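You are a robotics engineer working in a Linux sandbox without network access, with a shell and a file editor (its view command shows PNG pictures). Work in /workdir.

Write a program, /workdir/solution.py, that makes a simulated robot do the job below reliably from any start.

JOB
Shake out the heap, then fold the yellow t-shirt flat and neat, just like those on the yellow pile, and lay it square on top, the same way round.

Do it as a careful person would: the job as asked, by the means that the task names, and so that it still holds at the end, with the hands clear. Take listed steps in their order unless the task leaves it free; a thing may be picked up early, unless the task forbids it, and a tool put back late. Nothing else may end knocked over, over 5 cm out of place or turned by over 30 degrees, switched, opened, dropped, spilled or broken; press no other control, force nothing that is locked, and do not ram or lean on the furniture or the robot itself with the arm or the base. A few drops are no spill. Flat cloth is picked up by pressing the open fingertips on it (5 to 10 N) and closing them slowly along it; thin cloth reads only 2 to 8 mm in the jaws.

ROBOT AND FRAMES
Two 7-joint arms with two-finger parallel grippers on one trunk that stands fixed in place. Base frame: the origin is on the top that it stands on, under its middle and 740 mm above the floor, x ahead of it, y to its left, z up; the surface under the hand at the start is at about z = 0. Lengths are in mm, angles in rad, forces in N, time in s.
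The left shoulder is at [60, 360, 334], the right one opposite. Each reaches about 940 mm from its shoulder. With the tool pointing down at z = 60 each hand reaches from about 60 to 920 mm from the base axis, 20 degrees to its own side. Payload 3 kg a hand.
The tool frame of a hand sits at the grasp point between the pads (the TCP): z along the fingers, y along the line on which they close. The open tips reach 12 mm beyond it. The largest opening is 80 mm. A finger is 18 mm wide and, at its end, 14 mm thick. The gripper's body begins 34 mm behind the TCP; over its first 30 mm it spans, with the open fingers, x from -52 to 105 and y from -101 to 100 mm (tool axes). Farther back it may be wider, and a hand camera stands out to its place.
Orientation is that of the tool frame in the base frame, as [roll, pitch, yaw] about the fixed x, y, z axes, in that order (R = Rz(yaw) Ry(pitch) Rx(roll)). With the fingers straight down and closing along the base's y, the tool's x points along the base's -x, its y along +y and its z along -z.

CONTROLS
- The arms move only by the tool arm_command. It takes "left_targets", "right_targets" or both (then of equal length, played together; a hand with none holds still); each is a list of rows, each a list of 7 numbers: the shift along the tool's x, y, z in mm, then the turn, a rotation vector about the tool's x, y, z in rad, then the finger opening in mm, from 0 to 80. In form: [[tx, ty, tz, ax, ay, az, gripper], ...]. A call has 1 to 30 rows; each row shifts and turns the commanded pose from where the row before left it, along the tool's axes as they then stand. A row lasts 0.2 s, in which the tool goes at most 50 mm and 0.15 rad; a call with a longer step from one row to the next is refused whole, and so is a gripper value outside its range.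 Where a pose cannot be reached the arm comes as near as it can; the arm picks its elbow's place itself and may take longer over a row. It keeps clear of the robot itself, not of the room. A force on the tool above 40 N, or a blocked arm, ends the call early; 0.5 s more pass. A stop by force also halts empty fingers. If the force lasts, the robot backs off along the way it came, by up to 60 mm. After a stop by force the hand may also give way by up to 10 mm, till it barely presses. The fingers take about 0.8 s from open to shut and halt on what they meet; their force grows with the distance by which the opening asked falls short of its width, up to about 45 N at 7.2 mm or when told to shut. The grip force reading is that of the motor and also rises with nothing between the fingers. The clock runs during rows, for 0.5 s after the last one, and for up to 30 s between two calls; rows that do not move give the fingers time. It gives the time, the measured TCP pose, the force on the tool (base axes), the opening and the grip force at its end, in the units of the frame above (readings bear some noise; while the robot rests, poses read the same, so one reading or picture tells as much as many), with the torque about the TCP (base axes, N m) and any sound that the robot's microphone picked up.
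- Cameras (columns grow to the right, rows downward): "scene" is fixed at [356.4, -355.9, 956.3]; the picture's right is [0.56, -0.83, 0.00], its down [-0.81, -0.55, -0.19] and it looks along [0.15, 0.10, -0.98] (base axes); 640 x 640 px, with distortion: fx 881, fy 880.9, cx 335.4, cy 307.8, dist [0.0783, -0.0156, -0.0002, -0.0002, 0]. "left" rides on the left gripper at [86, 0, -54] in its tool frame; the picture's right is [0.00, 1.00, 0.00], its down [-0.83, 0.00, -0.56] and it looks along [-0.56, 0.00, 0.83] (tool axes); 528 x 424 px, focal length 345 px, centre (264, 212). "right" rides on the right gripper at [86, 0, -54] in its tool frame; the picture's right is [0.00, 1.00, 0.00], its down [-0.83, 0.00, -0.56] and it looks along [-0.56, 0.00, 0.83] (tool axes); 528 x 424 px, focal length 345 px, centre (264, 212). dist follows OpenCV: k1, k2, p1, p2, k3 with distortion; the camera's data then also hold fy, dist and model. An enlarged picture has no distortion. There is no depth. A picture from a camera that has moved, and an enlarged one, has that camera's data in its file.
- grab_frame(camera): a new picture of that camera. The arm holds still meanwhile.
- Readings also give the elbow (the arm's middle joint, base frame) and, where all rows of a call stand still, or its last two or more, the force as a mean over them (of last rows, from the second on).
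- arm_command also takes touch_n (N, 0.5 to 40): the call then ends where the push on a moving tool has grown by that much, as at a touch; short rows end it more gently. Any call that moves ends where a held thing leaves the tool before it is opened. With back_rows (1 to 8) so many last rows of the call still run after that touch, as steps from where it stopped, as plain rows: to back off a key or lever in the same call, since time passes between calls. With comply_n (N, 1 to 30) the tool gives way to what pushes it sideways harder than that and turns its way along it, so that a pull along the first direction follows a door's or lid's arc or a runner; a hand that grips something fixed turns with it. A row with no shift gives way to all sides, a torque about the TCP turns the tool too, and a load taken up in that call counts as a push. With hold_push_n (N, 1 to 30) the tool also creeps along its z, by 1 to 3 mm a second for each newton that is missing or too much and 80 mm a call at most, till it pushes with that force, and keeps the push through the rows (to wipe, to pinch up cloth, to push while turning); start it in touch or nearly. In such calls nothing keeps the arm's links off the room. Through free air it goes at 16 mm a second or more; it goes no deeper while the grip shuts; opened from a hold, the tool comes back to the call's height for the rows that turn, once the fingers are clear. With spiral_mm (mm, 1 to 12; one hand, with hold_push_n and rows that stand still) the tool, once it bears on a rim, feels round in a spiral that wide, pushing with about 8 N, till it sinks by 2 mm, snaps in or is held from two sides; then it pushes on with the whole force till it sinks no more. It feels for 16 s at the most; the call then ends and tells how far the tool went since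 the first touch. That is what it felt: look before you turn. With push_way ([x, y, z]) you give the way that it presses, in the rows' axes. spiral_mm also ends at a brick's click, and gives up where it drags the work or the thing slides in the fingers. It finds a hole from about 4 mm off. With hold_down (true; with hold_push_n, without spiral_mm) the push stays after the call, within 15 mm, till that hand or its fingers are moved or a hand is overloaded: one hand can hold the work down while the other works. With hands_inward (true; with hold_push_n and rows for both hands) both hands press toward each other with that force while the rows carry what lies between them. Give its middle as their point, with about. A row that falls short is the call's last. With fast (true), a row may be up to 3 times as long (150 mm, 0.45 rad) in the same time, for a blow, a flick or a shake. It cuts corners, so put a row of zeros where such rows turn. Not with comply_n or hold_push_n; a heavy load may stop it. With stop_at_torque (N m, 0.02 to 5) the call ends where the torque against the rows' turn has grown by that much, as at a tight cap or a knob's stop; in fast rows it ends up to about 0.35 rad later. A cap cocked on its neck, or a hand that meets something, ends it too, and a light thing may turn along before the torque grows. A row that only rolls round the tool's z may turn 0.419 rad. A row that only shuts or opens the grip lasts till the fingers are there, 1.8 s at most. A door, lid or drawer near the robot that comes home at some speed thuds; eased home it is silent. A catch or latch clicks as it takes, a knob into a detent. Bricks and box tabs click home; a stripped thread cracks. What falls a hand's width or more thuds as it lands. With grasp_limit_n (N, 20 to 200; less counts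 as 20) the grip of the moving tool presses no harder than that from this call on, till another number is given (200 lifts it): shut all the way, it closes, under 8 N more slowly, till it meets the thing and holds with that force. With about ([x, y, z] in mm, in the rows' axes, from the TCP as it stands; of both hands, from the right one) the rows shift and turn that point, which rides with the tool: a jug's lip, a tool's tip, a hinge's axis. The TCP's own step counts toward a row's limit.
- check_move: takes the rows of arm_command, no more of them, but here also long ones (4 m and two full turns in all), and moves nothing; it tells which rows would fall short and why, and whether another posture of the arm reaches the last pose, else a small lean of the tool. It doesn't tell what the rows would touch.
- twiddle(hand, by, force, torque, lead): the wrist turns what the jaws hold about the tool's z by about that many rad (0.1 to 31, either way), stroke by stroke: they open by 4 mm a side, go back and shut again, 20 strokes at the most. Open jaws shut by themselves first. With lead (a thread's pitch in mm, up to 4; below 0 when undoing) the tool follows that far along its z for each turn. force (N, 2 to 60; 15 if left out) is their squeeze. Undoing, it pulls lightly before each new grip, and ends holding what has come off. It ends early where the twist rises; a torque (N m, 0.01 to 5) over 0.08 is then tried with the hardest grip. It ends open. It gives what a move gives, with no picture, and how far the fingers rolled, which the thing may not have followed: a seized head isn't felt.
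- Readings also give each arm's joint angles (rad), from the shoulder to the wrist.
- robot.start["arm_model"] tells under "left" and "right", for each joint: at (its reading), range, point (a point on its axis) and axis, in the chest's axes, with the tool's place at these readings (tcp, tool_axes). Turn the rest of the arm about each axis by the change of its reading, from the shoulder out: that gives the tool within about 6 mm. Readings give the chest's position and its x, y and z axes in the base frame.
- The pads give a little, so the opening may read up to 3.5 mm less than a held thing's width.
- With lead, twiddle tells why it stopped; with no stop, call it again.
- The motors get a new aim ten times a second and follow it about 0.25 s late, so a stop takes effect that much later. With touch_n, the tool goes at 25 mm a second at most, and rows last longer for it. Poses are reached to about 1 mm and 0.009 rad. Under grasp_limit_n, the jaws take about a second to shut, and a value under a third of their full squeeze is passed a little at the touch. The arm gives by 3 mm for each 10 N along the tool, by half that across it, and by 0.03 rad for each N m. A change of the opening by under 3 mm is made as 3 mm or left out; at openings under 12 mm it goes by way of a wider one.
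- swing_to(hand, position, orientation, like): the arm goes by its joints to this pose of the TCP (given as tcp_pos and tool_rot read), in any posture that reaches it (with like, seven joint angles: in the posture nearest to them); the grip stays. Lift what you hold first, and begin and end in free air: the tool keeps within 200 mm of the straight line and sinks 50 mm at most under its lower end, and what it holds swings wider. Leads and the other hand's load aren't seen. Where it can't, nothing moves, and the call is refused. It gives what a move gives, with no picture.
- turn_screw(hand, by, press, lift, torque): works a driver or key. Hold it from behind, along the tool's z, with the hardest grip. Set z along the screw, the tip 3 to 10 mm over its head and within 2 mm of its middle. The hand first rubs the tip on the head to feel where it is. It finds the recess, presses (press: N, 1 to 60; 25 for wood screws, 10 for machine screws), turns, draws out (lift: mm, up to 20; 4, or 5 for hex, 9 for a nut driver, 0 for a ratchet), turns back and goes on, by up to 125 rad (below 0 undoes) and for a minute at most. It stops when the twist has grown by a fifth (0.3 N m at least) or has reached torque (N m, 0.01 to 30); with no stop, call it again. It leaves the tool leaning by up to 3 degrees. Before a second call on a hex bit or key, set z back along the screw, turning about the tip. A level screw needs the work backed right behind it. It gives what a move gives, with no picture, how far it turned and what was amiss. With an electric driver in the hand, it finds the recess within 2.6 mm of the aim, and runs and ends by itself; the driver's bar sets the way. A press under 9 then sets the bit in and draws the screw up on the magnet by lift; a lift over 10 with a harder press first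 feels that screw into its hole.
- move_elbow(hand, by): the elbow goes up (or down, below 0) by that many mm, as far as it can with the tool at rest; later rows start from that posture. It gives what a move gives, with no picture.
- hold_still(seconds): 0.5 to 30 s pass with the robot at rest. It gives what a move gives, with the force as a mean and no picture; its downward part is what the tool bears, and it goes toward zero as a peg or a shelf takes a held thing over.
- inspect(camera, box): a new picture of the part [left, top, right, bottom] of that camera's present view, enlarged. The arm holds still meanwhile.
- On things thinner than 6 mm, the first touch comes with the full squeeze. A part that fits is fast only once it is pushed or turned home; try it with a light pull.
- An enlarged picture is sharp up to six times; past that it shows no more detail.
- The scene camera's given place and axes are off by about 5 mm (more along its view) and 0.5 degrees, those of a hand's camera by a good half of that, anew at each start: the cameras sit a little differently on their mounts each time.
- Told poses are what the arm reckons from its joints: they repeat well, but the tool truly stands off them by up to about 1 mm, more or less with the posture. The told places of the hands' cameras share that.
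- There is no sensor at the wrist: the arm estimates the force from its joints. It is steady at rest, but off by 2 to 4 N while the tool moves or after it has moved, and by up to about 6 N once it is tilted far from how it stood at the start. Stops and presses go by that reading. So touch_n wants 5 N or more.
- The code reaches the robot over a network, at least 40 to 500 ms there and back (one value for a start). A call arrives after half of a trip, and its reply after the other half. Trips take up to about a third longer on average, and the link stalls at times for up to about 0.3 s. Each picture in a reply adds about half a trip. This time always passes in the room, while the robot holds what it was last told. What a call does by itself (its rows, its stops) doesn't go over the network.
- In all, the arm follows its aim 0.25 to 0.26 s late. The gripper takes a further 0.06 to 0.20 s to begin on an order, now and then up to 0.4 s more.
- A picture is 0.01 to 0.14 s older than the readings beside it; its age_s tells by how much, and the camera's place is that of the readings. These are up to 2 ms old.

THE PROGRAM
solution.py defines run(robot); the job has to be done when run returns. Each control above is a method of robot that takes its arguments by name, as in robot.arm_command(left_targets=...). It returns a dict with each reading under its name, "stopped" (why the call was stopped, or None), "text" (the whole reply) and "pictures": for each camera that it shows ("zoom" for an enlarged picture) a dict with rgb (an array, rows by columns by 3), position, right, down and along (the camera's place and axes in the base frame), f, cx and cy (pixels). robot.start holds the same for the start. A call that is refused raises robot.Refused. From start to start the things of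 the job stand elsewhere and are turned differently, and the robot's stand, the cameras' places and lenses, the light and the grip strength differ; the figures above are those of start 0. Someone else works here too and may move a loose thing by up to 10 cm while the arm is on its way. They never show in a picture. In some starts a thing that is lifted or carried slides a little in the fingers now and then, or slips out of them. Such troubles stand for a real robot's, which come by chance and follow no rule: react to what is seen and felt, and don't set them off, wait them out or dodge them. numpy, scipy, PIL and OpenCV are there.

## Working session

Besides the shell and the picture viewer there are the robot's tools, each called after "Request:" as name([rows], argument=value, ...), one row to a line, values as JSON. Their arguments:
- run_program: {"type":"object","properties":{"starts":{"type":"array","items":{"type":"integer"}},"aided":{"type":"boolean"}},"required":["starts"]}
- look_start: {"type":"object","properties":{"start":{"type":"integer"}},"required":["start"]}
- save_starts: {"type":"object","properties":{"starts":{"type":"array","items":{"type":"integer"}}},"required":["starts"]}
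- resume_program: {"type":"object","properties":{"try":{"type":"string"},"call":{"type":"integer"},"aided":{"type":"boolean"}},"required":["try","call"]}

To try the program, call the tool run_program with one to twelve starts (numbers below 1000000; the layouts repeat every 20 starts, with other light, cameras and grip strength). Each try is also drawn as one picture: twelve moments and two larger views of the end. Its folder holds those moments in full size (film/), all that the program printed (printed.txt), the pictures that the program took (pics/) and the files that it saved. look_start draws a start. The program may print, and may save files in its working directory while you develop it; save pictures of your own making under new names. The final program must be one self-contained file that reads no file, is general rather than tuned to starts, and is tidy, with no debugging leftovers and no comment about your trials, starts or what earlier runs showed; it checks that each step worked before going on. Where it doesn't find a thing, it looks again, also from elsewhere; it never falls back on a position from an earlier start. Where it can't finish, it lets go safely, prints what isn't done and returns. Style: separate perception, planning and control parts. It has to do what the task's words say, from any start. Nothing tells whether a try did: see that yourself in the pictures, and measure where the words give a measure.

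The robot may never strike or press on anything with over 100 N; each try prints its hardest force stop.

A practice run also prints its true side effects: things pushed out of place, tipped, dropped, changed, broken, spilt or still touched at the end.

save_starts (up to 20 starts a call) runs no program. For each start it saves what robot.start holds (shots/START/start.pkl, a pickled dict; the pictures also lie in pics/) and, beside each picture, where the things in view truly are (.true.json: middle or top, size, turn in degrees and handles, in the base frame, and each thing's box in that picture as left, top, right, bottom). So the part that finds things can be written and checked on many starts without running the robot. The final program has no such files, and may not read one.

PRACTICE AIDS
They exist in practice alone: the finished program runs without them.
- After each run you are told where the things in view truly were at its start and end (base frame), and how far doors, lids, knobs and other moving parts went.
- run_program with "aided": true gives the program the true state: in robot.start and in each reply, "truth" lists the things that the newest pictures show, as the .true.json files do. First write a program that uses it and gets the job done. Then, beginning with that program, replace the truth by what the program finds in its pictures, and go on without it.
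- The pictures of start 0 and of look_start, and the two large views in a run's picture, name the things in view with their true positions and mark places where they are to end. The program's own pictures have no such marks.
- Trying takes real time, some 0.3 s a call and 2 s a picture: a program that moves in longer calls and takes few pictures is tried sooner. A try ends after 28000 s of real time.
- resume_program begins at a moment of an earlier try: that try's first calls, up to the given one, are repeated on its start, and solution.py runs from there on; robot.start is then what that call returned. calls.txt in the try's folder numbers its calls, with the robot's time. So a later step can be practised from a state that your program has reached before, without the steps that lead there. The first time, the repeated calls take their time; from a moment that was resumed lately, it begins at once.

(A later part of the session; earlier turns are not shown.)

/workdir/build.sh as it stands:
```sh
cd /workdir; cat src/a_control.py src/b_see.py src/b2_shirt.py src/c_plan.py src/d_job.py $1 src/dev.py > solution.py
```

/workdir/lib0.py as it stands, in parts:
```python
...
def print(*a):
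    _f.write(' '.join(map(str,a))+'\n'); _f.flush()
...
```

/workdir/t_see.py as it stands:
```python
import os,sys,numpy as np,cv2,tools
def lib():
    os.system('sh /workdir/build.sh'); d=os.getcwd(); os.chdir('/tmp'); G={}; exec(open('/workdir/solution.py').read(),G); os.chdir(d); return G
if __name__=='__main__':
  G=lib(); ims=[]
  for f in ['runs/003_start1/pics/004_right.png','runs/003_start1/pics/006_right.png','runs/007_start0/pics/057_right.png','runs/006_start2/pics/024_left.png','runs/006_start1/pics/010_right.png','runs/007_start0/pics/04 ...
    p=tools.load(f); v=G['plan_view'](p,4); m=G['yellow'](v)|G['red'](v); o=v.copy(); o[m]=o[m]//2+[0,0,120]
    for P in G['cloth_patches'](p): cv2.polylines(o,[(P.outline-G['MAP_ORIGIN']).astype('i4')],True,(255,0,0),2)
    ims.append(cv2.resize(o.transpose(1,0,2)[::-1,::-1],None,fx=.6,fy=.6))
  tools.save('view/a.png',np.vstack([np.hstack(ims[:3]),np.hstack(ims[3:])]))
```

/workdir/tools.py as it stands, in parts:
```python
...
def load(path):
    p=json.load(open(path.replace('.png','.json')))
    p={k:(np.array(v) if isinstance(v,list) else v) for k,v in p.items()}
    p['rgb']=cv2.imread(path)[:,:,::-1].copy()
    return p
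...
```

```bash
cd /workdir; cat > t_probe.py <<'E'
import pickle,re,numpy as np
from t_see import lib
G=lib(); D=[]
for k in range(4):
    for R,L,phi,t in pickle.load(open(f'runs/014_start{k}/probe.pkl','rb'))[3]:
        line=t.split('\n')[0]
        if 'right hand would' in t and 'left hand' not in line: kind='right'; row=0
        elif 'every row' in line: kind='ok'; row=29
        else:
            m=re.search(r'\(row (\d+): ([^;]*)',line); row=int(m[1]) if m else 0; kind=m[2] if m else line[:60]
        D.append((R,L,phi,row,kind))
if __name__=='__main__':
    from collections import Counter
    print(Counter(d[4] for d in D))
    gaps=[];oks=[]
    for R,L,phi,row,kind in D:
        d=330-10*(row-2)
        Lp=G['moved'](L,*((d+5)*G['direction'](phi)))
        if 'other arm' in kind and row>2: gaps.append((G['arm_gap'](Lp,R),d))
        if kind=='ok': oks.append(G['arm_gap'](G['moved'](L,*(70*G['direction'](phi))),R))
    gaps=np.array(gaps)
    print(len(gaps),np.percentile(gaps[:,0],[1,5,25,50,75,95,99,100]).round(), np.percentile(gaps[:,1],[5,25,50,75,95]))
    print(len(oks),np.percentile(oks,[0,5,25,50,75,95]).round())
    for R,L,phi,row,kind in D:
        if np.abs(np.r_[R[4:],L[4:]]).max()<13: print(R.round(),L[3:].round(),round(phi),330-10*(row-2),kind, round(G['arm_gap'](G['moved'](L,*((335-10*(row-2))*G['direction'](phi))),R)))
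E
python t_probe.py
```

```text
Counter({'the arm would meet the other arm': 852, 'ok': 293, 'joint 1 at its end (1 is at the shoulder)': 12, 'right': 2, 'joint 1, 2 at its end (1 is at the shoulder)': 2, 'joint 1, 7 at its end (1 is at the shoulder)': 1})
851 [-49. -33.  -8.   4.  21.  62.  86. 104.] [ 70. 110. 150. 190. 270.]
293 [-63. -48. -27. -10.  10.  38.]
[ 492. -162.  240.   87.   -0.   -8.] [-65.   8. -11.] 83 60 ok -29
[266. -24. 225.  39.   6.   0.] [-77.   2. -11.] 51 80 the arm would meet the other arm -27
[ 434. -229.   86.   73.   -9.    5.] [-129.    9.    4.] 78 140 the arm would meet the other arm 52
[ 425. -164.  211.  110.  -12.    7.] [-102.   -3.  -11.] 100 60 ok -29
[ 478. -325.  202.   95.   -8.  -10.] [-98.   7.  -5.] 89 130 the arm would meet the other arm 50
[ 391. -267.  206.   73.    2.   12.] [-110.    5.  -11.] 65 150 the arm would meet the other arm 34
[259.   9. 199. -16. -11.  -4.] [-145.    5.    8.] 22 80 the arm would meet the other arm -36
[343.  27. 228. 108.   5.  -9.] [-140.    3.    5.] 51 80 the arm would meet the other arm -27
[280. -52. 219.  24.   6.   6.] [-147.  -13.   -7.] 26 60 ok -7
[ 408. -148.   63.   87.   -1.    0.] [-100.  -11.   -9.] 97 60 ok -3
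[ 501. -211.  163.   95.    4.   -5.] [-98.   2.   4.] 83 100 the arm would meet the other arm -8
[ 441. -148.  178.   81.   -3.    8.] [-114.   -6.   -0.] 63 60 ok -10
[ 479. -198.  243.    4.    6.   10.] [-129.   10.    8.] 30 140 the arm would meet the other arm 18
[ 431. -181.  196.   60.    2.   -1.] [-92.  -6.  11.] 27 110 the arm would meet the other arm -10
[ 456. -104.   92.   86.   -1.    6.] [-25.  -1.  13.] 79 120 the arm would meet the other arm -17
[ 374. -270.  249.  150.   -3.    9.] [-67.   7.   7.] 98 190 the arm would meet the other arm 57
[ 433. -182.  247.   33.   -1.   12.] [-129.   10.   12.] 40 110 the arm would meet the other arm 14
[ 312. -122.  225.   67.    7.    2.] [-90.   9.   4.] 67 150 the arm would meet the other arm -1
[ 432. -172.  135.   57.   -6.   -4.] [-132.   -6.  -10.] 38 60 ok 2
[ 354. -144.  204.   79.   -5.   10.] [-108.    7.   12.] 37 120 the arm would meet the other arm -3
[375. -86. 232.  76.   6.   3.] [-158.  -11.    7.] 31 70 the arm would meet the other arm -34
[240.  32. 142.  39.  10.  -5.] [-117.    6.  -10.] 64 140 the arm would meet the other arm -6
[ 482. -378.  247.  128.   -2.    2.] [30. 10. -8.] 80 80 the arm would meet the other arm -55
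[414. -54. 216. 132.  -8. -11.] [ 9. -8. 12.] 44 130 the arm would meet the other arm -12
[ 407. -299.  116.   43.   12.   -5.] [-142.    2.    8.] 37 130 the arm would meet the other arm -9
[ 464. -170.   61.  115.   11.    4.] [-119.   -2.    4.] 90 120 the arm would meet the other arm -9
[ 461. -136.  129.  109.   -7.   12.] [-87.  -5.  -2.] 109 120 the arm would meet the other arm 53
[241. -61.  58. -10.   8.  -7.] [-158.    0.    3.] 25 120 the arm would meet the other arm -10
[ 505. -230.  223.   64.    9.  -10.] [ 33.  12. -13.] 48 60 ok -49
[ 504. -255.   45.  -50.  -12.   -3.] [-28. -13.  -5.] 41 90 the arm would meet the other arm -49
[ 451. -412.  164.  103.    2.    1.] [-87. -12.  -1.] 86 80 the arm would meet the other arm 16
[ 410. -132.   26.  -31.    1.    2.] [-155.   -8.  -11.] 55 70 the arm would meet the other arm -50
[ 407. -140.  213.   71.   -2.    8.] [  8.   8. -12.] 69 60 ok -34
[374. -63. 136. -60.  -4.   2.] [-92. -12. -11.] 95 60 ok -28
[ 496. -328.  150.   58.  -10.   -9.] [-55.   4.  -8.] 77 100 the arm would meet the other arm -5
```

```bash
cd /workdir; cat > t_probe2.py <<'E'
from t_probe import *
def pts(h,p):
    A=G['tool_axes'](p); w=G['wrist_centre'](h,p); b=G['arm_balls'](h,p); elbow=b[6,:3]
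    P=[p[:3]+A@np.array(v,float) for v in ((0,0,-66),(0,70,-66),(0,-70,-66),(86,0,-54),(0,0,-120),(0,0,-165),(0,0,-207),(0,0,-250))]
    return np.array(P+[w,w+(elbow-w)*.25,w+(elbow-w)*.5])
names='body y+ y- cam 120 165 207 250 wrist f25 f50'.split()
OK=[];HIT=[]
for R,L,phi,row,kind in D:
    if not(kind=='ok' or 'other arm' in kind) or row<4: continue
    def dist(d): return np.linalg.norm(pts('left',G['moved'](L,*(d*G['direction'](phi))))[:,None]-pts('right',R),axis=2)
    d=330-10*(row-2)
    OK.append(dist(d+10))
    if kind!='ok': HIT.append(dist(d))
OK=np.array(OK);HIT=np.array(HIT)
print(names); M=np.percentile(OK,1,axis=0); print(M.round().astype(int))
for m in (0,10,20,30,40): print(m,'hits explained',((HIT-M).min((1,2))<m).mean().round(2),'ok flagged',((OK-M).min((1,2))<m).mean().round(2))
from collections import Counter
print(Counter((names[i//11],names[i%11]) for i in (HIT-M).reshape(len(HIT),-1).argmin(1)).most_common(15))
E
python t_probe2.py
```

```text
['body', 'y+', 'y-', 'cam', '120', '165', '207', '250', 'wrist', 'f25', 'f50']
[[ 78  32  45  61  92 111 135 163 186 251 330]
 [ 57  49  36  98  64  91 119 145 166 242 330]
 [ 39  33  45  41  54  83 109 140 149 222 306]
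 [ 45  41  69  72  70  98 135 173 166 252 334]
 [ 94  57  64  88  88  94 105 124 159 211 285]
 [120  91  94 121  98  93  94  99 140 183 249]
 [143 124 120 153 113  98  92  88 127 162 221]
 [172 160 154 186 131 106  91  83 126 143 190]
 [162 135 153 159 127  99  87  83 160 209 262]
 [229 205 233 233 186 151 121  93 168 217 266]
 [304 282 315 307 256 216 180 145 213 243 280]]
0 hits explained 0.63 ok flagged 0.36
10 hits explained 0.8 ok flagged 0.68
20 hits explained 0.88 ok flagged 0.81
30 hits explained 0.93 ok flagged 0.89
40 hits explained 0.97 ok flagged 0.94
[(('250', '250'), 80), (('250', 'y+'), 41), (('250', 'wrist'), 32), (('207', '250'), 30), (('250', '207'), 29), (('207', '207'), 28), (('y+', '207'), 24), (('wrist', '250'), 21), (('165', '207'), 20), (('250', 'f25'), 17), (('body', '120'), 17), (('y-', '165'), 16), (('165', '165'), 15), (('120', 'wrist'), 13), (('250', 'y-'), 13)]
```

```bash
cd /workdir; cat > t_probe3.py <<'E'
from t_probe import *
from scipy.optimize import minimize
unit=G['unit']
def frame(h,p):
    A=G['tool_axes'](p); w=G['wrist_centre'](h,p); elbow=G['arm_balls'](h,p)[6,:3]
    fl=p[:3]-207*A[:,2]; out=unit(fl-w); lat=np.cross(out,A[:,2]); f=unit(elbow-w)
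    return np.array([p[:3],A[:,0],A[:,1],A[:,2],w,out,lat,f])
X=[];Y=[]
for R,L,phi,row,kind in D:
    if not(kind=='ok' or 'other arm' in kind) or row<4: continue
    d=330-10*(row-2)
    X.append([frame('left',G['moved'](L,*((d+5)*G['direction'](phi)))),frame('right',R)]); Y.append(kind!='ok')
X=np.array(X);Y=np.array(Y)
def balls(F,t):
    p,x,y,z,w,out,lat,f=[F[:,i] for i in range(8)]
    arm=[(p-z*t[0],t[1]),(p-z*t[2],t[3]),(p-z*t[4]+x*t[5]+y*t[6],t[7]),(w+lat*t[8],t[9]),(w+lat*t[10],t[11]),(w+f*110+lat*t[12],t[13]),(w+f*220+lat*t[14],t[15])]
    hand=[(p-z*66+y*68,t[16]),(p-z*66-y*68,t[16]),(p-z*66,t[17]),(p-z*54+x*86,t[18])]
    B=arm+hand
    return np.stack([b[0] for b in B],1),np.array([b[1] for b in B])
def gap(t):
    a,r=balls(X[:,0],t); b,_=balls(X[:,1],t)
    g=np.linalg.norm(a[:,:,None]-b[:,None],axis=3)-r[:,None]-r
    g[:,7:,7:]=999
    return g.min((1,2))
def loss(t):
    g=gap(t); e=np.where(Y,g,np.minimum(g,0)); return np.sqrt(e**2+25).mean()
for sgn in (1,-1):
    t0=np.array([250,48,190,48,125,0,0,45,60*sgn,48,-20*sgn,48,60*sgn,40,20*sgn,50,25,30,15.])
    r=minimize(loss,t0,method='Powell',options=dict(maxiter=8))
    g=gap(r.x); print(r.fun,r.x.round().tolist(),np.percentile(g[Y],[1,5,25,50,75,95,99]).round(),np.percentile(g[~Y],[1,5,25]).round())
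E
python t_probe3.py
```

```text
12.47996642475023 [254.0, 42.0, 160.0, 48.0, 158.0, -5.0, 4.0, 44.0, 93.0, 48.0, 12.0, 56.0, 84.0, 27.0, -50.0, 109.0, 44.0, 30.0, 35.0] [-46. -19.  -6.   0.  10.  40.  67.] [-20. -11.   1.]
12.454687221250442 [160.0, 47.0, 261.0, 41.0, 162.0, 0.0, 7.0, 47.0, 89.0, 50.0, -2.0, 48.0, -51.0, 19.0, -20.0, 50.0, 46.0, 30.0, 35.0] [-39. -18.  -6.   0.  10.  41.  68.] [-16.  -9.   2.]
```

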